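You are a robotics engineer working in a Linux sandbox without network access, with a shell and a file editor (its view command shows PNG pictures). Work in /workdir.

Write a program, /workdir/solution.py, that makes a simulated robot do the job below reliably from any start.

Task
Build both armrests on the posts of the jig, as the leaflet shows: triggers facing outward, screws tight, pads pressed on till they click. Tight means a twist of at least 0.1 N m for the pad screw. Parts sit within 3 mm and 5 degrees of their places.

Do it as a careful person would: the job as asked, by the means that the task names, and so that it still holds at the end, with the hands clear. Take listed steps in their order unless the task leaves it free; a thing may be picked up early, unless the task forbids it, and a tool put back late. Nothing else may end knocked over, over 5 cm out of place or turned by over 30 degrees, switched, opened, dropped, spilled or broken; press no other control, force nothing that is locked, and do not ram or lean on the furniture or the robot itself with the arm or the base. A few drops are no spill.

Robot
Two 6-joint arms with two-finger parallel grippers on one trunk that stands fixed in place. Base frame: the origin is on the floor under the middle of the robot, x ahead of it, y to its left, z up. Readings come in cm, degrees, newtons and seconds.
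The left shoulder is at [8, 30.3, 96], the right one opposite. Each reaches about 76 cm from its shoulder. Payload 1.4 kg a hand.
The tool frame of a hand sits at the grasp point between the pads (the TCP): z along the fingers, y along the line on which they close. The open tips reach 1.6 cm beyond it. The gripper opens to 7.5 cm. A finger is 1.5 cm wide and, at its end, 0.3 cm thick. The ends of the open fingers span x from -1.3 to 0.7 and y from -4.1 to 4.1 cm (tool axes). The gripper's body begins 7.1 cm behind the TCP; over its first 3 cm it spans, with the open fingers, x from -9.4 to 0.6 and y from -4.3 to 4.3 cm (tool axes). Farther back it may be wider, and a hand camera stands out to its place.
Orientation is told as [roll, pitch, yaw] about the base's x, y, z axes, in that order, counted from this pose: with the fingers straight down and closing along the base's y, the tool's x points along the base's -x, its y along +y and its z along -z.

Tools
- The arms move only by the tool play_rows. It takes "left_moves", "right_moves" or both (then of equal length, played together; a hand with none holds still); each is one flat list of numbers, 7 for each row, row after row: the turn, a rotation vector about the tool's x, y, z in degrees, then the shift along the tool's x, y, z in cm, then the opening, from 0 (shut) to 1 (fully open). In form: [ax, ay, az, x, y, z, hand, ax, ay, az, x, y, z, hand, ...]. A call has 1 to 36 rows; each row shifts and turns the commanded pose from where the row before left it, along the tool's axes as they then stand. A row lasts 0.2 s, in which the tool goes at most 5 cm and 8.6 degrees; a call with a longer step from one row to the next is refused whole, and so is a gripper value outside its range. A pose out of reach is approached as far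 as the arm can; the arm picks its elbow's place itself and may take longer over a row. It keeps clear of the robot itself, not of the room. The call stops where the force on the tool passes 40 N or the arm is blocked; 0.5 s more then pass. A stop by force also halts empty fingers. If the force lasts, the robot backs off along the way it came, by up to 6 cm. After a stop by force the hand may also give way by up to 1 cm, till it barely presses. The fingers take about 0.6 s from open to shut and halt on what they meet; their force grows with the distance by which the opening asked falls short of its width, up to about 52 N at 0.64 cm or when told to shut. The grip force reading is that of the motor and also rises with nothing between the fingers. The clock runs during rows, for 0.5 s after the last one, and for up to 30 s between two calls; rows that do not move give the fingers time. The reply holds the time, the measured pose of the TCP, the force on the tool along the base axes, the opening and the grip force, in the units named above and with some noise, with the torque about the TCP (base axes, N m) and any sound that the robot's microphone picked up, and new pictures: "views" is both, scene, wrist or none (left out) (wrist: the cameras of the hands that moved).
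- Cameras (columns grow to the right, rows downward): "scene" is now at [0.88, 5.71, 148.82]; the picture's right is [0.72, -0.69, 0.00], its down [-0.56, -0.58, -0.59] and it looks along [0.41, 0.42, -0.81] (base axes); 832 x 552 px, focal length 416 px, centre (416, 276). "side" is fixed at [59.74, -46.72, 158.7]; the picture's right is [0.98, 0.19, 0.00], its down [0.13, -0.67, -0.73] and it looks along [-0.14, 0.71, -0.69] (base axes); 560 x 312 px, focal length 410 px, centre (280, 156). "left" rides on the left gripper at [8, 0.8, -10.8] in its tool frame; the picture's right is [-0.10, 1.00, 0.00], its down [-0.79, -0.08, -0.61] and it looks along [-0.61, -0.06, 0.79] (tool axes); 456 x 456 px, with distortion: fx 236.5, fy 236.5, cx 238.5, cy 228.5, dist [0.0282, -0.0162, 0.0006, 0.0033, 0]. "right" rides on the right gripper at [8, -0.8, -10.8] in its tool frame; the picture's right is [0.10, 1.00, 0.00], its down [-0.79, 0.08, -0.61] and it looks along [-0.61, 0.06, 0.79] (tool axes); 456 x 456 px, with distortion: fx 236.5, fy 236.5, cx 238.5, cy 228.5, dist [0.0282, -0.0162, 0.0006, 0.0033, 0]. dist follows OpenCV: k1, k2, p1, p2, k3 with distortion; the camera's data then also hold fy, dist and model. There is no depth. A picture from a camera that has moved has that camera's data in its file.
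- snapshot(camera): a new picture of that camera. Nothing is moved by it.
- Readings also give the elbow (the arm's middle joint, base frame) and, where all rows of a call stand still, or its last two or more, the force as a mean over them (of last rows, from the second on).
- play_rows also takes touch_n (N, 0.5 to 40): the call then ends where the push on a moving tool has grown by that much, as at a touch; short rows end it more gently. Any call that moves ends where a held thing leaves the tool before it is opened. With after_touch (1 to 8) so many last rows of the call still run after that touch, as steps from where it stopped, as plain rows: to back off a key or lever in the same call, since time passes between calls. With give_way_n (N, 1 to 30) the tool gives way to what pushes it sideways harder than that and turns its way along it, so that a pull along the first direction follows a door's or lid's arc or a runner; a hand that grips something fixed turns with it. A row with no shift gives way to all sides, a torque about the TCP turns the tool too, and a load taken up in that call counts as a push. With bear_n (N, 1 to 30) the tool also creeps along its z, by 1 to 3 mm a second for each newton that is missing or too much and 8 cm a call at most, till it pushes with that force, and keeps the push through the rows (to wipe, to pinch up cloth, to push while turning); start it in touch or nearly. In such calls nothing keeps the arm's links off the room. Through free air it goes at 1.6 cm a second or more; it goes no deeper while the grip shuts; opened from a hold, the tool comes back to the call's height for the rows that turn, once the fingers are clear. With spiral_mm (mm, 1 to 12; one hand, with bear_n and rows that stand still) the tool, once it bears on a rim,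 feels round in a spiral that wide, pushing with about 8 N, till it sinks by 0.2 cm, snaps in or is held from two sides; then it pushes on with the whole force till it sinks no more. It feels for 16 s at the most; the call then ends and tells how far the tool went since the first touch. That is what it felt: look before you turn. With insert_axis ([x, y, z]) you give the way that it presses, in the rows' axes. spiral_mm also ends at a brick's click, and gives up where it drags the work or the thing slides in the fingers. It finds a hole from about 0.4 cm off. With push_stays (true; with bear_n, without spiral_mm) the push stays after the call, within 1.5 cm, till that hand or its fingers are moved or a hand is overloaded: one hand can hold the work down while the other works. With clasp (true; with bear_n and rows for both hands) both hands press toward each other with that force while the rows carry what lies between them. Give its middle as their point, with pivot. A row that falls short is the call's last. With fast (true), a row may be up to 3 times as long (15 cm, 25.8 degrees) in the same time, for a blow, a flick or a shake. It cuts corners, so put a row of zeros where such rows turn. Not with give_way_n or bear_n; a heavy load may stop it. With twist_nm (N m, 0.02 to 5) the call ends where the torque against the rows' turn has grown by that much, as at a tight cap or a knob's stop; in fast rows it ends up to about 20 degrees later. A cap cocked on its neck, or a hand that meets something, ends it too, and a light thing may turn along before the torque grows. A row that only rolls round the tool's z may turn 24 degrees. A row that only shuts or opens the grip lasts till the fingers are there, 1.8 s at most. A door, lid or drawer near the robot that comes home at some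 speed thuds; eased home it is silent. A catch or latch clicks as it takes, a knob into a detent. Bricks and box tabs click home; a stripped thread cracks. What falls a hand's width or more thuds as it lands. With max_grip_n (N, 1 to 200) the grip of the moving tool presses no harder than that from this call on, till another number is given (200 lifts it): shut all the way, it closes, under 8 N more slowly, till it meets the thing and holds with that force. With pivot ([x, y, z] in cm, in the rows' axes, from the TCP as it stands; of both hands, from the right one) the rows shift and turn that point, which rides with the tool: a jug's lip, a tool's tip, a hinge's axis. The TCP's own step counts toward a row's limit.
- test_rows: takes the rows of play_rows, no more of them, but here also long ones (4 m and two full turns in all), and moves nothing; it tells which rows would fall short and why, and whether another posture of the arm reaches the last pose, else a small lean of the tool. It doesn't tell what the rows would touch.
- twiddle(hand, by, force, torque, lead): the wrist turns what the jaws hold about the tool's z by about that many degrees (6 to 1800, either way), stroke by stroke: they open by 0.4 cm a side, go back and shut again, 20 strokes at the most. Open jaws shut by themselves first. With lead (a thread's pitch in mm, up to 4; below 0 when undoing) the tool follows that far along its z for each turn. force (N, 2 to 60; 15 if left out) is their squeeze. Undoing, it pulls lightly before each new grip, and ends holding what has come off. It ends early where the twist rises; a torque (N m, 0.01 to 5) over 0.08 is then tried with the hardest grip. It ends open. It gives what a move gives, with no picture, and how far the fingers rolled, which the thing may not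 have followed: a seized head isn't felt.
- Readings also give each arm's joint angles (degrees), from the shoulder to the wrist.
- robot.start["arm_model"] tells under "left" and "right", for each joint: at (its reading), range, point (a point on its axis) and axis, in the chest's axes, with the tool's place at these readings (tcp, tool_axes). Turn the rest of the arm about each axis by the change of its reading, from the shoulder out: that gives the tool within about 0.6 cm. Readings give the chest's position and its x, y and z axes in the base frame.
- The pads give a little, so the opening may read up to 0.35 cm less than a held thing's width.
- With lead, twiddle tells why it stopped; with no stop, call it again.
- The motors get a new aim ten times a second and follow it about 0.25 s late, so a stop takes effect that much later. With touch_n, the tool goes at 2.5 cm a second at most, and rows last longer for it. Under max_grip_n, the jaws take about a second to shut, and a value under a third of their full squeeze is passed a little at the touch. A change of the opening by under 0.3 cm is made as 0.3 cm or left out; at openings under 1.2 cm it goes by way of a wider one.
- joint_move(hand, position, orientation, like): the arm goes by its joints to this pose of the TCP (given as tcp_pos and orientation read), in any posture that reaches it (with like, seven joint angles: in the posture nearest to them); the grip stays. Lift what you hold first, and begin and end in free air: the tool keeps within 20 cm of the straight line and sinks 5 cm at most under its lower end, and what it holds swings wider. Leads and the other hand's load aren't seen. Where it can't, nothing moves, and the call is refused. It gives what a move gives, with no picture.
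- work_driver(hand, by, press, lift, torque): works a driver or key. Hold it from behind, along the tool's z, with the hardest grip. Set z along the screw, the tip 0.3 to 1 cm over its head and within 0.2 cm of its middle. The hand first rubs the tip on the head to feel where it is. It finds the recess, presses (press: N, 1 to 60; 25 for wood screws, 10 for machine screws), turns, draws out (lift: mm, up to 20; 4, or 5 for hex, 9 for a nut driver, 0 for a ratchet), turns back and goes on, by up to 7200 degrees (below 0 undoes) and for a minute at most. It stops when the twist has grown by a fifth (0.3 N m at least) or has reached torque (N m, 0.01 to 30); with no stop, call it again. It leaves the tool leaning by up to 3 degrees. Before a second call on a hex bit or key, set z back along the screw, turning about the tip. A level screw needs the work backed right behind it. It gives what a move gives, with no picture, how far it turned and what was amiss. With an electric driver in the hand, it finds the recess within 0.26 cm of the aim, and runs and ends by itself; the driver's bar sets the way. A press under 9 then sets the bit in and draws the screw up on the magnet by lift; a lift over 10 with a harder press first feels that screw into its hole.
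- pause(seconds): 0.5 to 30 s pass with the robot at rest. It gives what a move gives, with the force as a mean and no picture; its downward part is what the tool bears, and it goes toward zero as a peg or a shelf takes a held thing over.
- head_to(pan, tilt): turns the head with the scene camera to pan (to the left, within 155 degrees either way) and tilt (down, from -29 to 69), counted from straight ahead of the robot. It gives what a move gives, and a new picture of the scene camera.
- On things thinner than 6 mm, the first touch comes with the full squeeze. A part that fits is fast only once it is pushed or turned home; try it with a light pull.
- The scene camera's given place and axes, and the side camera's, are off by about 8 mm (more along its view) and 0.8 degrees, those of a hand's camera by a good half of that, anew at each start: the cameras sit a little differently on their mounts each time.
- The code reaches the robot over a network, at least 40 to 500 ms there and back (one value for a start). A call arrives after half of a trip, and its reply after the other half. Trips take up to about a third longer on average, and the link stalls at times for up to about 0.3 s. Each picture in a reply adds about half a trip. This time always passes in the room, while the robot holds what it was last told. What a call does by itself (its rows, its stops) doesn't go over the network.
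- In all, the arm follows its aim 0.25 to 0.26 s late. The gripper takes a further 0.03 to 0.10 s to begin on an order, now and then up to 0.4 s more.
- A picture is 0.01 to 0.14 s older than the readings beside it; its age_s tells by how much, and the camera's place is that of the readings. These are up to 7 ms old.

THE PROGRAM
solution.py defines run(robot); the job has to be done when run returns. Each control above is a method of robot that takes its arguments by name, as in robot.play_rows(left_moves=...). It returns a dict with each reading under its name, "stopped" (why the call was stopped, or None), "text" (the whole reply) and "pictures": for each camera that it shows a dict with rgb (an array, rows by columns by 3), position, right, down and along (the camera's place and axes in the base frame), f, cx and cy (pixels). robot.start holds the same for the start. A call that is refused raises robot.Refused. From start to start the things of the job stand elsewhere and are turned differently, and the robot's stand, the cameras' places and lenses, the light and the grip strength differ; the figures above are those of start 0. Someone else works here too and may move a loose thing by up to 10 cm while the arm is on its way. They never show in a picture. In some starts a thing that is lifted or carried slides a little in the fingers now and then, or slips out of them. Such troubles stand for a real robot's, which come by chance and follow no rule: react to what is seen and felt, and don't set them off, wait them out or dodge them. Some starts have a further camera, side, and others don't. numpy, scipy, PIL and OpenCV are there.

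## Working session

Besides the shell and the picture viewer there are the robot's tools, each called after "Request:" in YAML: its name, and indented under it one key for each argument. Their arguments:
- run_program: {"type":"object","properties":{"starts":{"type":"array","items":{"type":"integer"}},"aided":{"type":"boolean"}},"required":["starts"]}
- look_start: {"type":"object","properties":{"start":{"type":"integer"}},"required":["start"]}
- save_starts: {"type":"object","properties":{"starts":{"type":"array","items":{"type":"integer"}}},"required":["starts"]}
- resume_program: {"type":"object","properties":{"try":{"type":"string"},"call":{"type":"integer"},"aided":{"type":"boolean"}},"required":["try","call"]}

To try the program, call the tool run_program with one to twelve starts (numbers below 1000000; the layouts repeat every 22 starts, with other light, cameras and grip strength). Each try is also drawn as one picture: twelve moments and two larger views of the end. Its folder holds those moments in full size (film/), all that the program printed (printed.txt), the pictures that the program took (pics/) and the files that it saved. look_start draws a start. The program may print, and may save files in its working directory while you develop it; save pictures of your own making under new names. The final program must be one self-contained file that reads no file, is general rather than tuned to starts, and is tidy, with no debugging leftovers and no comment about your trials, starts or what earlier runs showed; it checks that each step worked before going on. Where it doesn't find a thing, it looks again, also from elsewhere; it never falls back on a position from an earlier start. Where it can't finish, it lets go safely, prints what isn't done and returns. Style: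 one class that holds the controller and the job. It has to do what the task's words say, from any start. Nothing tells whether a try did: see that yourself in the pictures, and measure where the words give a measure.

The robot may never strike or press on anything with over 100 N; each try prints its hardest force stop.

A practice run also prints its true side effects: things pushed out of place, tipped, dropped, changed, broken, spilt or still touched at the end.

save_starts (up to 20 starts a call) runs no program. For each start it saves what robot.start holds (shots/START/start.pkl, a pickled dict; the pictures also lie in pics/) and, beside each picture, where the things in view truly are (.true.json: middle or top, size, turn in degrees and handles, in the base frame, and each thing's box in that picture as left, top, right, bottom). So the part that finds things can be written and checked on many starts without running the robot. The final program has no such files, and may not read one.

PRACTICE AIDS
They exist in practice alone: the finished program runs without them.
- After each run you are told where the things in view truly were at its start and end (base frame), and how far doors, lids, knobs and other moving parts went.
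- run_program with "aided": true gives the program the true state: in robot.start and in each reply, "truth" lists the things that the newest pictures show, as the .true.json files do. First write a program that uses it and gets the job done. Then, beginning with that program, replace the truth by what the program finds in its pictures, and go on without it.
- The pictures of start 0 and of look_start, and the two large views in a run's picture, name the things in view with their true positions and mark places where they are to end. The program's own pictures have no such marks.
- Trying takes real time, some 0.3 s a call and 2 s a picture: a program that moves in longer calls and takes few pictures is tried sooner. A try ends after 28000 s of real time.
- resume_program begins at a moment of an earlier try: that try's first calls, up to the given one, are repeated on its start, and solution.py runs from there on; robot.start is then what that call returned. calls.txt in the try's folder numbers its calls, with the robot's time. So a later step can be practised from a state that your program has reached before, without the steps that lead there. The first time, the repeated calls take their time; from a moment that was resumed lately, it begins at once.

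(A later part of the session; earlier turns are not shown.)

```bash
cd /workdir && python3 - <<'E' | sed -E 's/(-?)0\./\1./g'
from scr_err import *
for run,i in (('runs/060_start26',425),('runs/060_start21',502),('runs/060_start17',405)):
    c=[c for c in one(run) if c['i']==i][0]
    print(run,' '.join('%.2f/%d'%(e[1],a[0]) for e,a in zip(c['E'],c['A'])))
E
awk '$1>=425 && $1<=462' runs/060_start26/notes.txt | grep -E "measured|gripped|probe|hover" | cut -c1-150;  python3 mo.py 4 300 060_26:439 $(awk '$1>=440 && $1<=700' runs/060_start26/notes.txt | grep measured | awk 'NR==1||NR==2||NR==6||NR==14||NR==25||NR==40{printf "060_26:%s ",$1}')
```

```text
runs/060_start26 .01/2 -.00/1 -.14/2 -.27/4 -.35/5 -.29/7 -.31/6 -.28/6 -.26/6 -.39/7 -.29/8 -.36/10 -.34/9 -.32/12 -.42/11 -.48/11 -.54/11 -.56/11 -.70/11 -.68/9 -.61/10 -.76/9 -.63/9 -.76/9 -.73/9 -.68/8 -.64/8 -.70/8 -.67/8 -.74/9 -.73/8 -.46/8 -.46/9 -.54/8 -.43/9 -.34/9 -.37/10 -.41/10 -.56/10
runs/060_start21 .26/1 .27/2 .24/2 .38/2 .45/3 .55/5 .45/6 .41/6 .42/5 .45/6 .46/5 .43/5 .49/5 .36/5 .39/4 .50/5 .40/5 .42/4 .36/4 .38/5 .33/5 .29/5 .30/5 .23/5 .06/5 .08/5 .01/6 .06/6
runs/060_start17 .03/1 -.25/1 -.22/2 -.26/2 -.33/3 -.04/4 -.16/3 -.17/4 -.11/4 .03/4 .04/3
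439 gripped [-0.15 -0.00 0.04 0.05 0.20 -0.03] 1.00 28.20
445 measured [20 0.95 3.00 1.00 0.00 0.00 29 0.59] [-0.13 0.03 0.15 2.98 -0.22 0.28] [0.04 0.17 0.11 -0.15 -0.03 -0.11] [0.17 -0.15 0.04 -0.04 -0.15 0
449 measured [18 1.00 3.00 0.67 0.00 0.00 28 0.68] [0.00 -0.02 0.14 1.62 -0.86 -0.12] [0.07 -0.22 0.00 0.16 0.06 0.25] [0.01 -0.00 -0.04 0.01 0.02 0.0
449 hover [-0.30 -0.09 1.96] [2.04 -0.83 0.54]
455 measured [18 1.00 3.00 1.00 0.00 0.00 25 0.72] [0.02 -0.02 0.12 0.57 -0.95 -0.09] [-0.00 0.01 -0.01 0.02 -0.05 -0.05] [-0.02 0.01 -0.00 0.04 -0.00
455 hover [0.01 -0.10 1.69] [0.61 -1.46 3.96]
460 measured [16 1.00 2.00 0.00 0.00 0.00 27 0.56] [0.16 -0.03 0.09 -0.16 -1.91 -0.30] [-0.02 0.06 -0.00 0.07 0.01 0.01] [-0.02 -0.01 0.00 -0.06 -0.02
460 hover [-0.01 -0.34 1.92] [0.18 -2.49 2.36]
```

View /workdir/v/b.png

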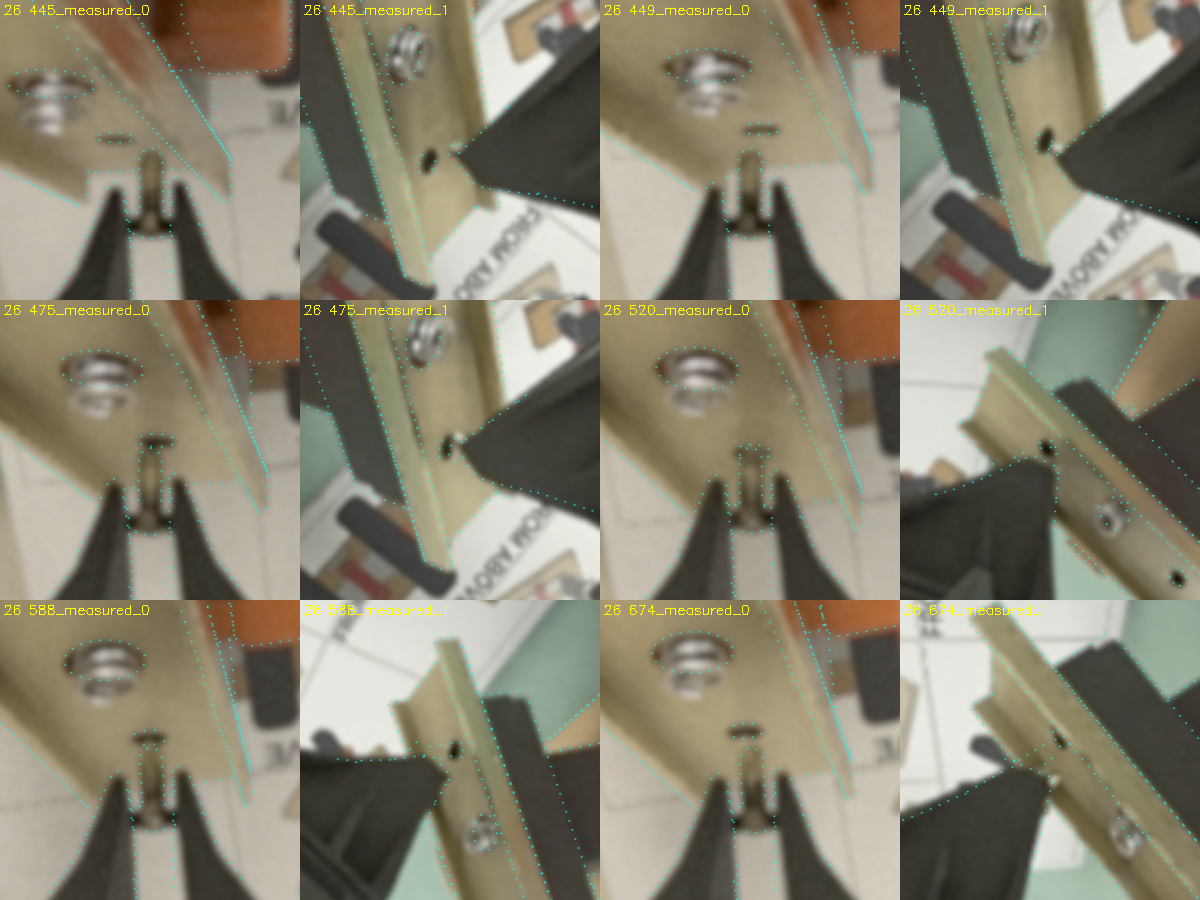

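```bash
cd /workdir && python3 - <<'E' | sed -E 's/(-?)0\./\1./g'
from off2 import *
for run in ('060_start21','060_start26'):
    L=pickle.load(open('runs/%s/log.pkl'%run,'rb'));last={}
    for i,(c,k,d,st) in enumerate(L):
        T=d.get('truth') or []
        if not d.get('pictures'): continue
        for p in T:
            if p['name']=='pad plate' and 86<p['centre'][2]<86.7:
                key=min(list(last)+[None],key=lambda k:3 if k is None else norm(np.array(k)-p['centre'][:2])) or tuple(p['centre'][:2])
                v=(*p['centre'],p['yaw'])
                if last.get(key)!=v: print(run[-2:],i,v,end='; ');last[key]=v
    print()
E
awk '$1>=440 && $1<=499' runs/060_start21/notes.txt | grep -E "probe|hover|down" | cut -c1-100; grep -n "DOUBT =" src/*.py
```

```text
21 365 (55.5, 24.0, 86.4, -9.0); 21 412 (55.7, 1.0, 86.4, -9.0); 21 480 (55.7, 24.3, 86.4, -93.0); 21 498 (55.7, 24.3, 86.4, -92.0); 21 520 (55.7, 1.0, 86.4, -91.0); 21 589 (55.7, 9.9, 86.4, -91.0); 21 712 (55.7, 1.0, 86.4, -9.0); 21 1063 (55.7, 24.2, 86.4, -92.0); 21 1116 (55.6, 9.9, 86.4, -9.0); 
26 321 (6.6, 9.0, 86.4, -89.0); 26 366 (6.6, -5.0, 86.4, -9.0); 26 444 (6.7, 9.0, 86.4, -89.0); 26 539 (6.7, 9.0, 86.5, -89.0); 26 545 (6.7, 9.0, 86.4, -89.0); 26 550 (6.8, 8.9, 86.4, -9.0); 26 804 (6.8, 9.0, 86.4, -89.0); 26 848 (6.7, 9.1, 86.4, -89.0); 26 884 (6.5, -4.9, 86.4, -88.0); 
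468 hover [-0.13 -0.12 1.88] [2.20 -0.08 0.87]
473 hover [0.01 -0.20 1.93] [1.23 -0.28 3.44]
474   probe 1.09 0.97 0 [-0.05 -0.01] 1.27
475   probe 1.09 0.91 0.20 [-0.34 0.03] 1.27
475 probed [0.02 -0.18 1.02]
481 hover [0.02 -0.05 1.94] [1.54 -0.16 2.84]
484 hover [0.10 -0.19 1.99] [0.67 -0.35 4.53]
487 hover [-0.18 -0.15 2.07] [0.57 -0.80 3.13]
490 hover [0.08 -0.18 2.00] [0.68 -0.40 5.17]
491   probe 1.16 1.06 0 [-0.12 -0.01] 1.18
491 probed [0.10 -0.02 0.94]
492   probe 0.16 0.01 0 [-0.01 0.03] 1.18
493   probe 0.16 0.05 0.20 [-0.04 -0.10] 1.18
494   probe 0.16 0.05 0.40 [-0.08 -0.10] 1.18
495   probe 0.16 0.08 0.60 [-0.12 -0.09] 1.18
495 down [0.09 -0.17 0.86]
src/a_geo.py:95:CALIBRATION_DOUBT = np.r_[2, 2, 1, np.tile([1.5, 0.5, 0.7, 2.7, 1.7, 2, 0.2, 0.2, 0.3, 0.4, 0.4, 0.05,
src/a_geo.py:97:HAND_DOUBT = [0.12, 0.12, 0.12, 0.25, 0.25, 0.25]
src/a_geo.py:98:GRIP_DOUBT = [0.15, 0.06, 0.15, 2.5, 3, 2.5]
src/a_geo.py:99:AXIAL_GRIP_DOUBT = [0.15, 0.06, 0.07, 2.5, 3, 2.5]
src/a_geo.py:100:SEAT_DOUBT = [0.05, 0.05, 0.05, 0.4, 0.4, 0.4]
```

```bash
cd /workdir && awk '$1>=1117 && $1<=1119' runs/060_start21/notes.txt | grep -v truth | cut -c1-160; awk '$1>=700 && $1<=770' runs/060_start26/notes.txt | grep -E "MOVE|TROUBLE|stopped|stock.*scr" | cut -c1-160 | head -12; grep -E "MOVE screw" runs/060_start26/notes.txt | cut -c1-130; python3 - <<'E'
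from off2 import *
D=load('runs/060_start21/state_1119.pkl');D.out=sys.stdout
print([(t.kind,fmt(t.pose[:3,3]),t.sure) for t in D.things if t.loose], [(p.side,list(p.parts)) for p in D.posts])
s=D.loose('screw')[0];print('tilt',fmt(s.pose[:3,2]))
G=GRASPS['screw'];print('picks',D.pick_costs(s,G).min(1),D.pick_costs(s,list(twisted_grasps(s))).min(1))
seats=D.open_seats('screw')
for a in D.arms.values(): print(a.name,D.put_costs(a,s,[x.host.pose@x.offset for x in seats],G,2.9,True).min())
try: print(len(D.staging_poses(s)))
except Exception as e: print(e)
E
```

```text
1117 inspected [18 0.72 12 0.92] [0.07 0.14 0.00 3.85 -2.49 0.19]
1117 INSERTED screw 0.80 [0.24 0.69]
1117 CHECKPOINT 1117 t=2615 real=2779
1119 stock [28 30] [('scr', 28, 30, 0.57)]
1119 TROUBLE no grasp brings the screw to its place
1119 CHECKPOINT 1119 t=2627 real=2796
700 TROUBLE the screw does not go in
710 stock [55 3.22] [('pad', 41, 47, 0.63), ('pad', 46, -35, 0.63), ('scr', 28, 23, 0.31), ('scr', 28, 27, 0.2), ('scr', 28, 31, 0.18), ('spr', 72, 8, 0.35), ('
731 stock [31 19] [('scr', 27, 23, 0.62), ('scr', 27, 31, 0.62), ('scr', 28, 27, 0.57)]
750 stock [25 35] [('scr', 28, 27, 0.62), ('scr', 27, 23, 0.62), ('scr', 28, 31, 0.54)]
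762 stock [23 19] [('scr', 27, 23, 0.66), ('scr', 28, 27, 0.58), ('scr', 27, 31, 0.56)]
765 stock [67 9.47] [('scr', 67, 9, 0.43)]
767 stock [67 9.76] [('scr', 67, 9, 0.53)]
767 TROUBLE no grasp brings the screw to its place
769 stock [55 3.22] [('pad', 41, 47, 0.78), ('pad', 47, -35, 0.59), ('pad', 15, -26, 0.45), ('scr', 27, 23, 0.66), ('scr', 28, 27, 0.58), ('scr', 27, 31, 0.56),
770 stock [27 31] [('scr', 27, 31, 0.71), ('scr', 28, 27, 0.58), ('scr', 27, 23, 0.49)]
770 MOVE screw [27 31] left 3.69 (1, -3.6) False [0.76 35 120 40 90 0.07] [26 44 90 -15 113 12]
369 MOVE screw [47 -19] right 6.25 None False [11 61 67 59 89 9.67] [61 60 67 59 91 -13]
382 MOVE screw [42 21] left 6.21 None False [21 46 94 40 90 -45] [0.98 23 135 22 90 0.06]
397 MOVE screw [45 -8.75] right 6.44 None False [23 40 105 14 73 -37] [67 61 66 27 86 -6.53]
425 MOVE screw [27 6.35] left 3.19 (1, -3.6) False [65 60 81 65 111 -37] [23 50 67 19 98 8.73]
770 MOVE screw [27 31] left 3.69 (1, -3.6) False [0.76 35 120 40 90 0.07] [26 44 90 -15 113 12]
807 MOVE screw [27 23] left 3.29 (1, 3.6) False [53 40 127 33 120 -52] [27 38 85 18 107 21]
853 MOVE screw [28 27] left 4.13 (-1, 3.6) False [8.26 31 125 33 88 8.92] [40 60 64 -8.36 127 17]
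[('pad', '[40 61 74]', True), ('pad', '[61 -21 74]', True), ('screw', '[28 30 74]', True)] [(1, ['column', 'trigger', 'spring', 'plate', -3.6]), (-1, ['column', 'trigger', 'spring', 'plate', 3.6, -3.6])]
tilt [0.95 0.22 0.21]
picks [0.03  inf] [0.03 0.64]
left inf
right inf
432
```

```bash
cd /workdir && python3 - <<'E' | sed -E 's/(-?)0\./\1./g'
from off2 import *
L=pickle.load(open('runs/060_start26/log.pkl','rb'));last=None
for i in range(640,711):
    c,k,d,st=L[i];w=st['left']['width'];T=[(t['centre'],t['tilt']) for t in d.get('truth') or [] if t['name']=='pad screw' and t['centre'][0]>50] if d.get('pictures') else ''
    if i>695 or abs(w-(last or 0))>.03: print(i,c,w,st['left']['held'],d.get('left_tcp_pos'),T,d.get('stopped') or '',[l for l in d['text'].split('\n') if 'heard' in l])
    last=w
D=load('runs/060_start21/state_1119.pkl');D.out=sys.stdout
s=D.loose('screw')[0];G=GRASPS['screw'];seats=D.open_seats('screw');a=D.arms['left']
allt=D.things
for t in allt:
    if t is s: continue
    D.things=[x for x in allt if x is not t];c=D.put_costs(a,s,[x.host.pose@x.offset for x in seats],G,2.9,True).min()
    if np.isfinite(c): print('without',t.kind,fmt(t.pose[:3,3]),fmt(to_step(inv(seats[0].host.pose)@t.pose)),c)
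print(fmt(to_step(inv(D.posts[0].plan['column'].pose)@seats[0].host.pose)))
E
```

```text
640 snapshot .96 screw None [([63.5, 9.2, 87.3], 9), ([68.0, 8.5, 74.4], 78)]  []
696 snapshot .96 screw None [([63.9, 8.9, 87.6], 10), ([68.0, 8.5, 74.4], 78)]  []
697 snapshot .96 screw None [([63.8, 8.9, 87.6], 10), ([68.0, 8.5, 74.4], 78)]  []
698 play_rows .96 screw [62.95, 8.55, 89.2]   []
699 play_rows .96 screw [63.04, 8.54, 89.18]   []
700 play_rows .96 screw [62.93, 8.62, 89.85]   []
701 play_rows .96 screw [62.85, 8.63, 91.59]   []
702 play_rows .96 screw [62.86, 8.63, 91.61]   []
703 play_rows .96 screw [29.62, 26.0, 79.06]   []
704 play_rows .96 screw [29.65, 25.79, 76.21]   []
705 play_rows .96 screw [29.79, 25.75, 76.08]   []
706 play_rows .96 screw [29.54, 25.84, 75.75]   []
707 play_rows 1.86 None [29.56, 25.8, 75.73]   []
708 play_rows 1.86 None [29.36, 25.81, 78.96]   []
709 play_rows 1.86 None [-11.76, 67.38, 108.08]   []
710 head_to 1.86 None [-11.8, 67.37, 108.09] [([68.0, 8.5, 74.4], 78)]  []
without plate [56 25 86] [.03 -.09 8.50 .74 .26 -1.01] .7689272648500575
[.04 .02 -.04 .04 .11 .44]
```

```bash
cd /workdir && grep -E "stock|clutter" runs/060_start26/notes.txt | awk '$1<=57' | grep -oE "^[0-9]+|\('scr'[^)]*\)|clutter.*" | tr '\n' ' ' | cut -c1-1100; echo; python3 - <<'E' | sed -E 's/(-?)0\./\1./g'
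from off2 import *
D0=load('runs/060_start26/state_0767.pkl');s=[t for t in D0.loose('screw') if t.pose[0,3]>60][0] if any(t.pose[0,3]>60 for t in D0.loose('screw')) else None
D=load('runs/060_start26/state_inventory.pkl');print(fmt(D.jig.pose[:3,3]),yaw_of(D.jig.pose),[(t.kind,fmt(t.pose[:2,3])) for t in D.things if t.loose])
print(fmt(s.pose[:3,3]),fmt(s.pose[:3,2]));D.things.append(s);R=list(twisted_grasps(s));c=D.pick_costs(s,R);print(c.min(1),np.isfinite(c).sum())
E
cat sim.py | head -40
```

```text
27 ('scr', 47, -19, 0.27) ('scr', 43, 21, 0.19) ('scr', 45, -9, 0.19) 28 ('scr', 45, -9, 0.53) 30 ('scr', 42, 21, 0.55) 32 ('scr', 47, -19, 0.63) ('scr', 45, -9, 0.6) 34 34 clutter 0.11 1.40 36 36 clutter 0.06 6.50 38 40 42 44 45 46 47 48 49 50 51 54 ('scr', 45, -9, 0.6) 55 56 57 ('scr', 67, 9, 0.6) 

[60 3.26 74] .4743514566248056 [('pad', '[41 47]'), ('pad', '[46 -35]'), ('column', '[57 29]'), ('column', '[62 -34]'), ('column', '[14 -29]'), ('plate', '[34 21]'), ('plate', '[56 -24]'), ('trigger', '[35 6.46]'), ('trigger', '[45 16]'), ('screw', '[47 -19]'), ('screw', '[42 21]'), ('screw', '[45 -8.68]'), ('spring', '[36 -10]'), ('spring', '[47 29]'), ('screw', '[67 9.40]')]
[67 9.26 74] [.28 -.94 .21]
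[inf inf] 0
# offline run of the planner alone, with ideal handling
from lay import *
import time
def parts(D):
    out=[]
    for t in D.truth:
        k=KIND.get(t['name'])
        if k in RESTS:
            if k=='screw' and t['centre'][2]>74.5 and t['tilt']>40: continue
            b=body(k,flat(*t['centre'][:2],t['yaw'] or 0)@RESTS[k][int(k=='screw' and t['tilt']>120)][0]);b.loose=b.sure=True;b.score=1;out.append(b)
    return out
class Sim(Dev):
    def note(s,*a,**k):
        if a[0]=='MOVE': s.story.append('%s%s%s%.1f'%(a[1][:2],a[3][0].upper(),'=' if a[5] else '~' if a[6] else '>',a[4]))
        if a[0]=='GATHER': s.story.append('G')
    def look_at(s,t): return None,t
    def rider(s,*a): return 0
    def survey(s): pass
    def locate(s,*a,**k): return True
    def pick(s,arm,t,g): s.now=t;s.picked.append((t.kind,arm.name,t.pose.copy(),g))
    def put_down(s,arm,pose): s.now.pose=pose
    def insert(s,arm,seat,rel):
        t=s.now;t.pose=t.usual=seat.host.pose@shift(z=seat.part.stand)@seat.offset;t.loose=False;seat.post.parts[seat.name]=t
def setup(s,jitter=0,seed=0):
    D=scene(s);D.__class__=Sim;D.things+=parts(D);D.story=[];D.picked=[]
    D.posts=[Record(side=side,parts={},plan={},driven={},tight=set()) for side in (1,-1)]
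    for post,kind in itertools.product(D.posts,('column','plate')):
        seat=D.seats(kind,post)[0];post.plan[kind]=body(kind,seat.host.pose@seat.offset)
    return D
def play(D):
    for kind in STEPS:
        n=0
        while D.open_seats(kind):
            if not D.loose(kind):
                seat=D.open_seats(kind)[0];t=body(kind,seat.host.pose@seat.offset);seat.post.parts[seat.name]=t;D.things.append(t);D.story.append('('+kind[:2]+')');continue
            try: D.mount(kind)
            except Trouble as e:
                t=max(D.loose(kind),key=lambda t:t.tries);D.story.append('!!%s %s'%(e,fmt(t.pose[:2,3])));n+=1
                if t.tries>2 or n>3: D.forget(t)
if __name__=='__main__':
```

View /workdir/shots/0/pics/000_side.png

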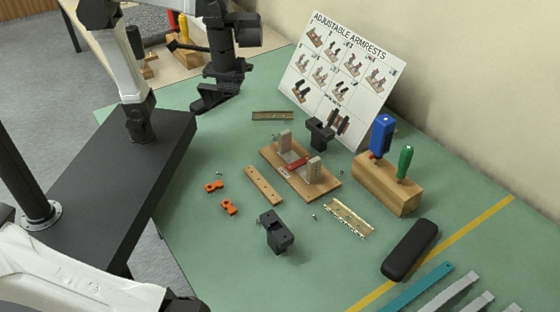

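```bash
cd /workdir && grep -n -A9 "def pad\|'pad'" src/b2_models.py | head -40; python3 - <<'E' | sed -E 's/(-?)0\./\1./g'
from off2 import *
D=load('runs/056_start22/state_inventory.pkl');print(fmt(D.jig.pose[:3,3]),yaw_of(D.jig.pose))
for t in D.things:
    if t.kind in('pad','holder','plate'): print(t.kind,fmt(t.pose[:3,3]),round(yaw_of(t.pose)))
p=max(D.loose('pad'),key=lambda t:t.pose[0,3]);a=D.arms['left'];print(fmt(a.base[:3,3]),fmt(a.offset))
for y in (-10,-8,-7,0,7,8,10): e=apply(p.pose,[0,y,0]);print(y,fmt(e[:2]),round(norm(e[:2]-a.base[:2,3]),1),end='; ')
print('radial',np.degrees(np.arctan2(*(p.pose[:2,3]-a.base[:2,3])[::-1])))
E
ls src_drag >/dev/null; python3 sim.py 2>&1 | head -3
```

```text
74:    'pad': [piece(PAD_TOP[PAD_TOP[:, 2] > 1], prism(-2.77, 2.77, -10.01, 10.01, 0, 0, 1.79))],
75-    'driver': [piece(prism(-2.1, 2.1, -2.09, 2.09, 11.4, 22, 0.59, 0.56)), piece(rod(0, 0, 8.77, 9.58, 0.68, 1.45), disc(0, 0, 11.4, 1.45)),
76-               piece(rod(0, 0, 0.89, 8.8, 0.32), disc(0, 0, 0.04, 0.07)),
77-               piece(prism(-2.91, -1.2, -0.38, 0.38, 9.99, 10.85)), piece(prism(1.2, 2.08, -0.38, 0.38, 9.99, 10.85))],
78-    'holder': slab(-3.24, 3.7, -13.71, 5.22, 0, 7.04) + [piece(disc(0, 0, 7.04, 0.37)), piece(rod(0, -8.5, 7.5, 19.6, 1.5), outline=False)],
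79-    'block': [],
80-    'finger': finger_pieces(),
81-    'finger base': [piece(prism(-4.2, 0.7, 0, 1.3, -2.6, -2.6), prism(-7.4, 0.7, 0, 2.3, -4.6, -4.6), outline=False),
82-                    piece(prism(-9.6, 0.8, 0, 2.5, -6.4, -4.6), outline=False)],
83-    'palm': [piece(prism(-9.7, 0.9, -4.6, 4.6, -8.8, -5.2), outline=False), piece(rod(-4.4, 0, -20, -8.8, 3.2), outline=False)],
[49 37 74] 45.00324341957722
holder [70 36 74] 45
pad [80 14 74] 148
plate [36 60 74] 102
plate [64 22 74] 52
[5.11 30 96] [.97 .13 -.31 -1.90 -.19 -3.61]
-10 [85 23] 8.5; -8 [84 21] 79.6; -7 [84 20] 79.2; 0 [80 14] 76.5; 7 [76 8.13] 74.4; 8 [76 7.28] 74.2; 10 [75 5.57] 73.7; radial -11.815404315837261
```

```bash
cd /workdir && cat > slips.py <<'E'
from off2 import *
from multiprocessing import Pool
def one(run):
    try: L=pickle.load(open(run+'/log.pkl','rb'))
    except Exception: return []
    out=[]
    for i in range(2,len(L)):
        c,k,d,st=L[i];s=d.get('stopped') or ''
        if 'left the tool' in s:
            h='left' if 'left hand' in s else 'right';held=L[i-1][3].get(h,{}).get('held') or st[h]['held']
            j=i-1
            while j>0 and not ('max_grip_n' in L[j][1]): j-=1
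            if 'max_grip_n' in k: j=i
            p,p0=np.array(d[h+'_tcp_pos']),np.array(L[j][2].get(h+'_tcp_pos',[0,0,0]))
            out.append('%s %s +%dcalls t=%.1f moved %.0f z=%.0f'%(run[5:].replace('_start','_'),held,i-j,d['time_s']-L[j][2].get('time_s',0),norm(p-p0),p[2]))
    return out
if __name__=='__main__':
    runs=[r for r in sorted(glob.glob('runs/0[4-9]*')) if int(r[5:8])>=int(sys.argv[1])]
    print(len(runs),' | '.join(sum(Pool(4).map(one,runs),[])))
E
timeout 550 python3 slips.py 49
```

```text
49 053_7 plate +6calls t=23.0 moved 36 z=80 | 054_9 column +1calls t=1.7 moved 4 z=86 | 056_12 column +1calls t=1.6 moved 4 z=86 | 056_14 None +0calls t=0.0 moved 0 z=76 | 060_12 screw +2calls t=5.8 moved 10 z=81 | 060_14 None +0calls t=0.0 moved 0 z=76 | 060_18 plate +2calls t=6.1 moved 23 z=94 | 060_7 column +1calls t=2.2 moved 4 z=86 | 060_7 plate +2calls t=5.4 moved 18 z=90 | 060_7 pad +1calls t=2.6 moved 4 z=80
```

```bash
cd /workdir && python3 - <<'E'
import re
s=open('src/b3_vision.py').read()+open('src/b2_models.py').read()+open('src/b4_detect.py').read()
for n in ('body','loosened','world','accept','fit','search'):
    m=re.search(r'^def %s\(.*?(?=^\S)'%n,s[:]+'\nX',re.S|re.M);print(m[0].rstrip()+'\n' if m else n+'?')
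E
```

```text
def body(kind, pose, parent=None, sigma=None):
    """Something with a pose, given in its parent's frame; sigma says how far a fit may shift and turn it."""
    return Record(kind=kind, pose=pose, usual=pose, parent=parent, sigma=sigma, step=np.zeros(6), loose=False, sure=False, tries=0)

def loosened(kind, pose, sigma, pivot=None, parent=None):
    """A body that a fit may shift and turn about a pivot."""
    pivot = pose if pivot is None else pivot
    return body(kind, inv(pivot) @ pose, body('block', pivot, parent, sigma))

def world(item):
    pose = item.pose @ from_step(item.step) if item.step.any() else item.pose
    return pose if item.parent is None else world(item.parent) @ pose

def accept(item):
    """Take a fitted step over into a body's pose."""
    item.pose, item.step = item.pose @ from_step(item.step), np.zeros(6)

def fit(sightings, others, reaches=(4, 3, 2, 2), slide=0):
    """Move the free bodies till the outlines of each (view, body) pair lie on edges. Leaves each one's covariance.

    Returns for each pair how many outline points are in view and the share of them that lies on an edge."""
    free = []
    for view, item in sightings:
        free += [b for b in lineage(view.camera) + lineage(item) if b.sigma is not None and b not in free]
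    prior = np.concatenate([np.broadcast_to(b.sigma, 6) for b in free] + [np.zeros(0)]) ** -2.0
    for stage, reach in enumerate(reaches):
        measured = []
        for view, item in sightings:
            points, normals, uv, _ = outline_points(view, item, others)
            found, weights = find_edges(view, item, uv, normals, reach, slide * (stage == 0)) if len(uv) else (np.zeros(0),) * 2
            measured.append((points, normals, (uv * normals).sum(1) + found, weights))
        for repeat in range(3):
            normal_matrix = np.diag(prior)
            pull = prior * np.concatenate([b.step for b in free] + [np.zeros(0)])
            results = []
            for (view, item), (points, normals, targets, weights) in zip(sightings, measured):
                miss = (project(view, apply(world(item), points)) * normals).sum(1) - targets
                jacobian = step_slopes(view, item, points, normals, free)
                scale = 0.25 * reach + (slide if stage == repeat == 0 else 0)
                w = weights / (1 + (miss / scale) ** 2) / 0.6 ** 2
                # Blur and glare widen or narrow a whole outline a little; that says nothing of its distance.
                swell = w @ jacobian / (w.sum() + 0.25 ** -2)
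                normal_matrix += jacobian.T @ (jacobian * w[:, None]) - np.outer(w @ jacobian, swell)
                pull += jacobian.T @ (w * miss) - swell * (w @ miss)
                results.append((len(miss), ((abs(miss) < 1) * (weights > 0.15)).sum() / max(len(miss), 1)))
            covariance = np.linalg.inv(normal_matrix)
            for k, (b, change) in enumerate(zip(free, (covariance @ pull).reshape(-1, 6))):
                b.step = b.step - change
                b.covariance = covariance[6 * k:6 * k + 6, 6 * k:6 * k + 6]
    return np.array(results)

def search(sightings, others, free, spread=2.0, reach=16, count=120):
    """Let the outlines snap to edges from many first guesses at the free bodies' steps, and keep the best outcome."""
    sigma, slopes, profiles, shares = np.concatenate([b.sigma for b in free]), [], [], []
    for view, item in sightings:
        points, normals, uv, _ = outline_points(view, item, others)
        if len(uv):
            slopes.append(step_slopes(view, item, points, normals, free) * sigma)
            profiles.append(edge_strength(view, item, uv, normals, reach))
            shares.append(np.full(len(uv), 1 / np.sqrt(1 + len(uv) / 50)))
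    if not slopes:
        return
    slopes, strength, shares = np.vstack(slopes), np.vstack(profiles), np.concatenate(shares)
    peaks = (strength >= np.roll(strength, 1, 1)) * (strength >= np.roll(strength, -1, 1)) * np.clip((strength - 0.02) / 0.08, 0, 0.85 + strength)
    offsets, rows = np.arange(strength.shape[1]) / 2 - reach, np.arange(len(slopes))
    steps = np.random.default_rng(0).normal(size=(count, len(sigma))) * np.linspace(0, 1.5 * spread, count)[:, None]
    for width in (5, 4, 3, 2, 2, 1.5, 1.5):
        lures = peaks[:, None] * np.float32(np.exp(-1.4 * ((offsets - offsets[:, None]) / width) ** 2))
        at = np.rint(2 * (steps @ slopes.T + reach)).astype(int).clip(0, len(offsets) - 1)
        found, weights = offsets[lures.argmax(2)[rows, at]], lures.max(2)[rows, at] * shares
        scores = weights.sum(1) - 5 * np.log(1 + (steps ** 2).sum(1) / 5)
        weighted = slopes.T * weights[:, None]
        steps = np.linalg.solve(weighted @ slopes + np.eye(len(sigma)) / spread, weighted @ found[..., None])[..., 0]
    for b, step in zip(free, (steps[scores.argmax()] * sigma).reshape(-1, 6)):
        b.step = b.step + step
```

```bash
cd /workdir && nproc && cat > replay.py <<'E'
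from off2 import *
from multiprocessing import Pool
import re,copy
NAME={'screw':'pad screw','spring':'trigger spring'}
def seqs(run,kind):
    N=open(run+'/notes.txt').read().split('\n');out=[];cur=None;ck=None
    for l in N:
        m=re.match(r'\d+ CHECKPOINT (\d+)',l)
        if m: ck=m[1]
        m=re.match(r'(\d+) MOVE (\w+) \[.*?\] (\w+) \S+ (None|\((-?1), (.*?)\))',l)
        if m:
            cur=None
            if m[2]==kind and m[4]!='None': cur=dict(run=run,ck=ck,arm=m[3],side=int(m[5]),hole=float(m[6]) if kind=='screw' else 0,M=[],i=int(m[1]));out.append(cur)
        if cur is None: continue
        if 'INSERTED' in l or 'TROUBLE' in l: cur=None;continue
        if ' gripped' in l: cur['g']=int(l.split()[0])
        if ' measured' in l: cur['M'].append(int(l.split()[0]))
    return [c for c in out if c['M']]
def one(a):
    run,kind,variants=a;L=None;out=[]
    for c in seqs(run,kind):
        L=L or pickle.load(open(run+'/log.pkl','rb'));res={}
        for v,conf in variants.items():
            D=load('%s/state_%s.pkl'%(run,c['ck']));D.note=lambda *a,**k:None;arm=D.arms[c['arm']]
            t=body(kind,np.eye(4));t.loose=True;D.things=[x for x in D.things if not x.loose]+[t];arm.held=t;arm.first_grip=arm.grip=L[c['g']+1][3][arm.name]['grip']
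            host=[p for p in D.posts if p.side==c['side']][0].parts['column'];E=[];keep={k:getattr(devb,k) for k in conf if k.isupper()}
            vars(devb).update({k:conf[k] for k in keep})
            for i in c['M'][:14]:
                restore(D,L,i,[i-1,i])
                if len(D.reply['pictures'])<2: continue
                if conf.get('first'): arm.grip=arm.first_grip
                D.measure(arm,host)
                T=L[i][2].get('truth',[])+L[i-1][2].get('truth',[]);here=arm.held.pose[:3,3]
                S=[t for t in T if t['name']==NAME[kind] and t['centre'][2]>86.3 and norm(np.array(t['centre'][:2])-here[:2])<3];C=[t for t in T if t['name']=='arm column' and t['centre'][2]>81]
                if not S or not C: continue
                s=max(S,key=lambda t:t['centre'][2]);cc=min(C,key=lambda c:norm(np.array(c['centre'][:2])-s['centre'][:2]))
                d=apply(rot(Z,-cc['yaw']),np.array(s['centre'])-cc['centre'])+[0,0,4.2]
                E.append(apply(inv(host.pose)@arm.held.pose,[0,0,-.48 if kind=='screw' else .95])-d)
            vars(devb).update(keep);res[v]=np.array(E)
        out.append((run[5:].replace('_start','_'),c['i'],res))
    return out
def go(kind,variants,pat='060'):
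    A=sum(Pool(4).map(one,[(r,kind,variants) for r in sorted(glob.glob('runs/%s*'%pat))],1),[]);A=[a for a in A if all(len(e) for e in a[2].values())]
    for v in variants:
        m=np.array([np.sqrt((norm(a[2][v][:,:2])**2).mean()) for a in A]);z=np.array([a[2][v][:,2].mean() for a in A])
        print(kind,v,len(m),'mean %.3f med %.3f'%(m.mean(),np.median(m)),'z %.2f+-%.2f'%(z.mean(),z.std()),'worst',[(A[k][0],A[k][1],round(float(m[k]),2)) for k in np.argsort(-m)[:5]])
    return A
if __name__=='__main__':
    V={'last':{},'first':{'first':1},'first_tight':{'first':1,'AXIAL_GRIP_DOUBT':[.1,.05,.07,1.5,2,1.5]}}
    go('screw',V);go('spring',V)
E
timeout 570 python3 replay.py
```

```text
2
screw last 36 mean 0.119 med 0.092 z -0.02+-0.05 worst [('060_21', 502, 0.41), ('060_26', 425, 0.28), ('060_19', 669, 0.24), ('060_19', 566, 0.21), ('060_17', 405, 0.19)]
screw first 36 mean 0.107 med 0.094 z -0.02+-0.05 worst [('060_19', 669, 0.33), ('060_19', 566, 0.21), ('060_20', 522, 0.18), ('060_15', 848, 0.17), ('060_26', 807, 0.16)]
screw first_tight 36 mean 0.106 med 0.092 z -0.02+-0.05 worst [('060_19', 669, 0.29), ('060_19', 566, 0.22), ('060_15', 848, 0.17), ('060_20', 522, 0.17), ('060_7', 450, 0.17)]
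```

```bash
cd /workdir && python3 - <<'E'
from ed import *
between('f_job.py',"            # Coils and threads look alike","            doubt, pivot = AXIAL","""            # Coils and threads are hard to make out, so each look starts afresh from how they were at the pick.
            grip = arm.first_grip
""")
sub('a_geo.py',"AXIAL_GRIP_DOUBT = [0.15, 0.06, 0.07, 2.5, 3, 2.5]","AXIAL_GRIP_DOUBT = [0.12, 0.06, 0.07, 2, 2.5, 2]")
sub('c_motion.py',"    def hoist(self, arm, point, height):",'''    def scrub(self, arm, point, spots):
        """Slide a point of the tool through some places, with the shoulder and the wrist alone; it bears on what lies in the way."""
        q, used = self.joints(arm), [1, 3, 4]
        places = apply(forward(arm, q + NUDGES), point)
        path = np.tile(q, (len(spots), 1))
        path[:, used] += np.linalg.solve((places[1:] - places[0])[used].T / NUDGES.max(), (spots - places[0]).T).T
        self.drive(arm, path, learn=0, shake=False)

    def hoist(self, arm, point, height):''')
sub('c_motion.py',"""        if reply['stopped'] and arm.held is self.driver is not None and abs(last - self.joints(arm)).max() < 8:
            # The sag under the driver's weight can pass for a blocked arm.
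            reply = self.play(arm, [slack_aim])
        if reply['stopped']:
            raise Trouble('the %s arm was stopped: %s' % (arm.name, reply['stopped']))
""","""        if reply['stopped']:
            # The sag under the driver's weight can pass for a blocked arm.
            if not (arm.held is self.driver is not None and 'blocked;' in reply['stopped'] and abs(last - self.joints(arm)).max() < 8):
                raise Trouble('the %s arm was stopped: %s' % (arm.name, reply['stopped']))
            if self.play(arm, [slack_aim])['stopped']:
                learn = 0
""")
E
grep -n "FRICTION_PLAY\|^BACKLASH\|^STIFFNESS\|^TREMOR\|^NUDGES" src/a_geo.py; cat x14.py | head -30
cat > x16.py <<'E'
from devb import *
class X(Dev):
    def tr(s,seat):
        T=s.call('snapshot',camera='left')['truth']+s.call('snapshot',camera='right')['truth'];h=seat.host.pose[:3,3]
        C=min([t for t in T if t['name']=='arm column' and t['centre'][2]>81],key=lambda t:norm(np.array(t['centre'][:2])-h[:2]));f=lambda t:apply(rot(Z,-C['yaw']),np.array(t['centre'])-C['centre'])
        S=[t for t in T if t['name']=='pad screw' and norm(f(t)[:2]-[0,seat.name])<2 and t['centre'][2]>85];P=[t for t in T if t['name']=='pad plate' and norm(f(t)[:2])<2]
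        return '%s t%d plate %s %d'%(fmt(f(S[0])-[0,seat.name,4]),S[0]['tilt'],fmt(f(P[0])[:2]),(P[0]['yaw']-C['yaw']+90)%180-90) if S and P else '?'
    def enter(s,arm,seat,release=None):
        part=seat.part;s.approach(arm,seat)
        r=unit((inv(seat.host.pose)@s.tool(arm))[:2,2]);l=np.array([-r[1],r[0]]);s.note('X radial',r)
        for rad,lat,depth,R in json.load(open('/workdir/x16.json')):
            aside=rad*r+lat*l
            s.hover(arm,seat,part.mouth,aside,0.7+part.entry-part.mouth,0.12+part.entry-part.mouth,2)
            height=s.miss(arm,seat)[2];s.probe(arm,s.tip(arm),height-part.mouth+0.33,height-part.entry-0.1)
            a=s.miss(arm,seat);t0=s.tr(seat)
            k=np.arange(25);rr=R*np.minimum(k/16,(24-k)/4).clip(0,1)
            spots=np.c_[aside[0]+rr*np.cos(k*np.pi/4),aside[1]+rr*np.sin(k*np.pi/4),np.full(25,a[2]-depth)]
            s.scrub(arm,s.tip(arm),apply(seat.host.pose,spots+apply(seat.offset,[0,0,-1.4])))
            s.note('X',rad,lat,depth,R,'probed',a,t0,'| scrubbed',s.miss(arm,seat),s.tr(seat))
            s.hoist(arm,s.tip(arm),part.entry+0.45-s.miss(arm,seat)[2])
        raise Halt
def run(robot):
    D=X(robot,json.load(open('/workdir/resume.json')))
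    try: D.build()
    except Halt: pass
    except Exception: D.note('FAILED',traceback.format_exc()[-700:])
    finally: D.save()
E
echo '[[0.3,0,0.4,0.35],[-0.3,0,0.4,0.35],[0,0.25,0.4,0.35],[0.3,0,0.25,0.35],[-0.3,0,0.25,0.35],[0.2,-0.2,0.6,0.35],[-0.2,0.2,0.6,0.35],[0.45,0,0.4,0.5],[-0.45,0,0.4,0.5],[0,0,0.4,0.3]]' > x16.json
grep -E "CHECKPOINT|MOVE screw" runs/060_start19/notes.txt | awk '$1>540 && $1<600' | cut -c1-100
printf "import sys;sys.path.insert(0,'/workdir')\nfrom x16 import run\n" > solution.py
(cat > /tmp/sp.py <<'E'
import sys;sys.path.insert(0,'/workdir')
from replay import *
go('spring',{'first':{}})
E
) 
```

```text
89:STIFFNESS = np.radians([80, 80, 80, 10, 10, 10])
91:BACKLASH = np.array([0.14, 0.02, 0, 0, 0.01, 0.05])
101:NUDGES = np.vstack([np.zeros(6), 0.01 * np.eye(6)])
102:FRICTION_PLAY = np.array([0.22, 0.1, 0.28, 0.35, 0.3, 0.3])
105:TREMOR = [1.0, 0.9, 0.8, 0.65, 0.5, 0.4, 0, 0]
from devb import *
def run(robot):
    D=Dev(robot,'/workdir/runs/056_start22/state_inventory.pkl');arm=D.arms['left']
    try:
        pad=max(D.loose('pad'),key=lambda t:t.pose[0,3])
        for rolls,N,across in (((-105,),8,-1.5),((105,),8,-1.5),((-45,45),8,0),((-90,90),8,-2.6)):
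            v,pad=D.look_at(pad);D.note('pad',pad.pose[:3,3],yaw_of(pad.pose))
            p2=body('pad',pad.pose@shift(x=across));things=D.things;D.things=[t for t in things if t is not pad]
            o=[(c,arm,T) for c,T in D.touches(arm,p2,8.3,rolls)];D.things=things
            if not o: D.note('none');continue
            _,tool=D.touch(o);way=4*unit(arm.base[:2,3]-tool[:2,3])
            D.bear(arm,inverse(arm,tool),FINGER_ENDS,4);D.bear(arm,inverse(arm,tool),FINGER_ENDS,N)
            D.note('on',apply(inv(pad.pose)@D.tool(arm),FINGER_ENDS),D.reply['left_wrist_force'])
            try: D.line(arm,shift(*way)@tool,step=.3,learn=0,push=(FINGER_ENDS,[*.6*N*unit(way),-N]))
            except Trouble as e: D.note(e)
            D.note('off',apply(inv(pad.pose)@D.tool(arm),FINGER_ENDS),D.reply['left_wrist_force'])
            D.line(arm,shift(z=3)@D.tool(arm),learn=0);pad.distance=np.inf
        v,pad=D.look_at(pad);D.note('pad',pad.pose[:3,3],yaw_of(pad.pose))
    except Exception: D.note('FAILED',traceback.format_exc()[-700:])
    finally: D.save();print(open('notes.txt').read()[-3000:])
563 CHECKPOINT 0563 t=1763 real=1446
566 MOVE screw [36 -14] right 3.21 (-1, 3.6) False [44 55 87 60 110 -39] [22 33 98 3.22 100 9.65]
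586 CHECKPOINT 0586 t=1825 real=1504
588 MOVE screw [38 18] left 3.11 (1, -3.6) False [40 53 92 51 111 -52] [32 43 84 4.57 104 13]
```

```bash
cd /workdir && echo '"/workdir/runs/060_start19/state_0563.pkl"' > resume.json
```

```text
(no output)
```

Request:
resume_program:
  try: "060_start19"
  call: 563
  aided: true

```text
start 19: the program ran to its end; ended at 2060 s after 176 calls; force stops 1, the hardest at 40 N; side effects: ar screw2 is still touched; picture: runs/062_start19/film.png
truly, at the start (base frame, cm): arm column middle [49.5, 39.4, 78.2], turned -4.0 degrees; height trigger middle [34.6, 22.5, 74.8], turned 14.0 degrees; trigger spring middle [48.1, -6.7, 74.9], turned 94.0 degrees; pad plate middle [61.2, 22.3, 74.5], turned -94.0 degrees; arm column middle [66.5, 2.7, 78.2], turned -164.0 degrees; height trigger middle [33.0, -0.1, 74.8], turned 43.0 degrees; trigger spring middle [53.7, -45.3, 74.9], turned 122.0 degrees; pad plate middle [48.3, -27.9, 74.5], turned -95.0 degrees; pad screw middle [42.8, 7.9, 74.4], turned 46.0 degrees; pad screw middle [57.1, -20.2, 74.4], turned -56.0 degrees; arm pad middle [64.6, 39.9, 75.4], turned 11.0 degrees; pad screw middle [36.8, -14.0, 74.4], turned -141.0 degrees; pad screw middle [38.6, 18.4, 74.4], turned 140.0 degrees; arm pad middle [49.7, -36.8, 75.4], turned 90.0 degrees; electric cross screwdriver middle [70.0, -18.8, 89.9], turned -90.0 degrees; cross screwdriver middle [70.0, -27.3, 84.1], turned -90.0 degrees
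truly, at the end (base frame, cm): arm column middle [55.6, 4.0, 81.7], turned 90.0 degrees; height trigger middle [55.6, -11.4, 85.1], turned -90.0 degrees; trigger spring middle [55.6, 4.0, 85.8], turned 123.0 degrees; pad plate middle [55.6, 3.9, 86.4], turned -90.0 degrees; arm column middle [55.6, -10.0, 81.7], turned -90.0 degrees; height trigger middle [55.6, 5.3, 85.1], turned 90.0 degrees; trigger spring middle [55.6, -10.1, 85.8], turned -166.0 degrees; pad plate middle [55.5, -10.1, 86.4], turned -89.0 degrees; arm pad middle [64.6, 39.9, 75.4], turned 11.0 degrees; pad screw middle [59.5, -9.9, 87.5], turned 174.0 degrees; pad screw middle [38.6, 18.4, 74.4], turned 140.0 degrees; arm pad middle [49.7, -36.8, 75.4], turned 90.0 degrees; electric cross screwdriver middle [70.0, -18.8, 89.9], turned -90.0 degrees; way bar (green end pushed in: it drives in; red: o middle [69.5, -18.8, 84.8], slid to 0.5 (shut -0.5, open 0.5); electric cross screwdriver shaft middle [70.1, -18.8, 79.5], turned to 0.0 degrees (shut 0.0, open 360.0); cross screwdriver middle [70.2, -27.1, 84.1], turned -90.0 degrees
truly, parts that move: way bar (green end pushed in: it drives in; red: o slides from -5 (shut) to 5 (open) mm: 5 at the start, 5 to 5 on the way, 5 at the end; electric cross screwdriver shaft turns from 0 (shut) to 360 (open) degrees: 0 at the start, 0 to 0 on the way, 0 at the end
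```

```bash
cd /workdir; d=$(ls -d runs/062* | tail -1); grep -E "^[0-9]+ X|FAILED|TROUBLE|Error" $d/notes.txt | sed -E 's/(-?)0\./\1./g' | cut -c1-200
```

```text
582 X radial [-.16 .99]
595 X .30 0 .40 .35 probed [-.08 .46 1.47] [-.03 .50 1.40] t1 plate [.10 -.00] 0 | scrubbed [-.28 .62 1.47] [-.23 .60 1.40] t2 plate [.10 -.00] 0
611 X -.30 0 .40 .35 probed [.00 -.13 .87] [.00 -.10 .80] t2 plate [.10 -.20] 0 | scrubbed [-.06 -.09 .63] [.00 .00 .60] t0 plate [.10 -.10] 0
629 X 0 .25 .40 .35 probed [-.35 .25 1.39] [-.30 .20 1.40] t3 plate [.10 -.10] 1 | scrubbed [-.11 -.02 .76] [.00 -.10 .70] t1 plate [.10 -.20] 1
648 X .30 0 .25 .35 probed [-.07 .47 1.47] [-.10 .50 1.40] t1 plate [.10 -.10] 1 | scrubbed [-.02 .50 1.47] [-.10 .50 1.40] t1 plate [.10 -.10] 1
663 X -.30 0 .25 .35 probed [-.02 -.08 .72] [.00 .00 .60] t0 plate [.10 -.00] 1 | scrubbed [-.05 -.11 .67] [.00 .00 .60] t0 plate [.20 -.00] 1
679 X .20 -.20 .60 .35 probed [.11 .32 1.10] [.20 .30 1.10] t1 plate [.20 .10] 1 | scrubbed [.03 .57 1.08] [.00 .50 1.10] t1 plate [.10 .30] 1
697 X -.20 .20 .60 .35 probed [-.24 -.06 1.40] [-.20 .00 1.40] t1 plate [.10 .30] 1 | scrubbed [-.28 -.06 1.16] [-.20 .00 1.10] t1 plate [.00 .20] 2
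714 X .45 0 .40 .50 probed [-.10 .57 1.46] [.00 .60 1.40] t2 plate [.00 .20] 2 | scrubbed [-.14 .75 1.47] [-.10 .80 1.40] t2 plate [.00 .20] 2
727 X -.45 0 .40 .50 probed [-.12 -.10 1.48] [-.10 .00 1.40] t1 plate [.00 .30] 2 | scrubbed [.01 -.28 1.23] [.10 -.20 1.10] t1 plate [.10 -.10] 1
737 X 0 0 .40 .30 probed [-.03 .22 1.44] [.00 .30 1.40] t1 plate [.10 -.10] 1 | scrubbed [-.11 .41 1.47] [-.10 .40 1.40] t1 plate [.10 -.10] 1
```

```bash
cd /workdir && python3 - <<'E'
from ed import *
sub('c_motion.py','''    def scrub(self, arm, point, spots):
        """Slide a point of the tool through some places, with the shoulder and the wrist alone; it bears on what lies in the way."""''','''    def scrub(self, arm, point, spots, force):
        """Slide a point of the tool through some places with the shoulder and the wrist alone, bearing down with a force."""''')
sub('c_motion.py',"self.drive(arm, path, learn=0, shake=False)\n\n    def hoist","self.drive(arm, path, learn=0, shake=False, push=(point, [0, 0, -force]))\n\n    def hoist")
s=open('x16.py').read()
s=s.replace("np.full(25,a[2]-depth)","np.full(25,a[2]-.1)").replace("[0,0,-1.4])))","[0,0,-1.4])),depth)")
open('x16.py','w').write(s)
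E
echo '[[0.3,0,1,0.35],[0.3,0,2,0.35],[0,0.25,1,0.35],[0,-0.25,2,0.35],[0.2,-0.2,1.5,0.35],[0.45,0,1.5,0.5],[-0.6,0,1.5,0.5],[0.1,0,1.5,0.3],[0.1,0,0.7,0.3],[-0.12,0,1.5,0.3],[0.3,0.15,1.5,0.45]]' > x16.json
```

```text
(no output)
```

Request:
resume_program:
  try: "060_start19"
  call: 563
  aided: true

```text
start 19: the program ran to its end; ended at 2426 s after 383 calls; force stops 0; side effects: ar screw3 is still touched; picture: runs/063_start19/film.png
truly, at the start (base frame, cm): arm column middle [49.5, 39.4, 78.2], turned -4.0 degrees; height trigger middle [34.6, 22.5, 74.8], turned 14.0 degrees; trigger spring middle [48.1, -6.7, 74.9], turned 94.0 degrees; pad plate middle [61.2, 22.3, 74.5], turned -94.0 degrees; arm column middle [66.5, 2.7, 78.2], turned -164.0 degrees; height trigger middle [33.0, -0.1, 74.8], turned 43.0 degrees; trigger spring middle [53.7, -45.3, 74.9], turned 122.0 degrees; pad plate middle [48.3, -27.9, 74.5], turned -95.0 degrees; pad screw middle [42.8, 7.9, 74.4], turned 46.0 degrees; pad screw middle [57.1, -20.2, 74.4], turned -56.0 degrees; arm pad middle [64.6, 39.9, 75.4], turned 11.0 degrees; pad screw middle [36.8, -14.0, 74.4], turned -141.0 degrees; pad screw middle [38.6, 18.4, 74.4], turned 140.0 degrees; arm pad middle [49.7, -36.8, 75.4], turned 90.0 degrees; electric cross screwdriver middle [70.0, -18.8, 89.9], turned -90.0 degrees; cross screwdriver middle [70.0, -27.3, 84.1], turned -90.0 degrees
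truly, at the end (base frame, cm): arm column middle [55.6, 4.0, 81.7], turned 90.0 degrees; height trigger middle [55.6, -11.4, 85.1], turned -90.0 degrees; trigger spring middle [55.5, 4.0, 85.8], turned 128.0 degrees; pad plate middle [55.6, 4.0, 86.4], turned -90.0 degrees; arm column middle [55.6, -10.1, 81.7], turned -90.0 degrees; height trigger middle [55.5, 5.4, 85.1], turned 91.0 degrees; pad plate middle [55.7, -10.1, 86.4], turned -87.0 degrees; pad screw middle [42.8, 7.9, 74.4], turned 46.0 degrees; arm pad middle [64.6, 39.9, 75.4], turned 11.0 degrees; pad screw middle [59.5, 3.8, 88.4], turned -174.0 degrees; arm pad middle [49.7, -36.8, 75.4], turned 90.0 degrees; electric cross screwdriver middle [70.0, -18.8, 89.9], turned -90.0 degrees; leaflet middle [84.7, 3.7, 87.3], turned -87.0 degrees; cross screwdriver middle [70.2, -27.1, 84.1], turned -90.0 degrees
truly, parts that move: way bar (green end pushed in: it drives in; red: o slides from -5 (shut) to 5 (open) mm: 5 at the start, 5 to 5 on the way, 5 at the end; electric cross screwdriver shaft turns from 0 (shut) to 360 (open) degrees: 0 at the start, 0 to 0 on the way, 0 at the end
Setback while trying to mount a screw: the screw is not in the fingers
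```

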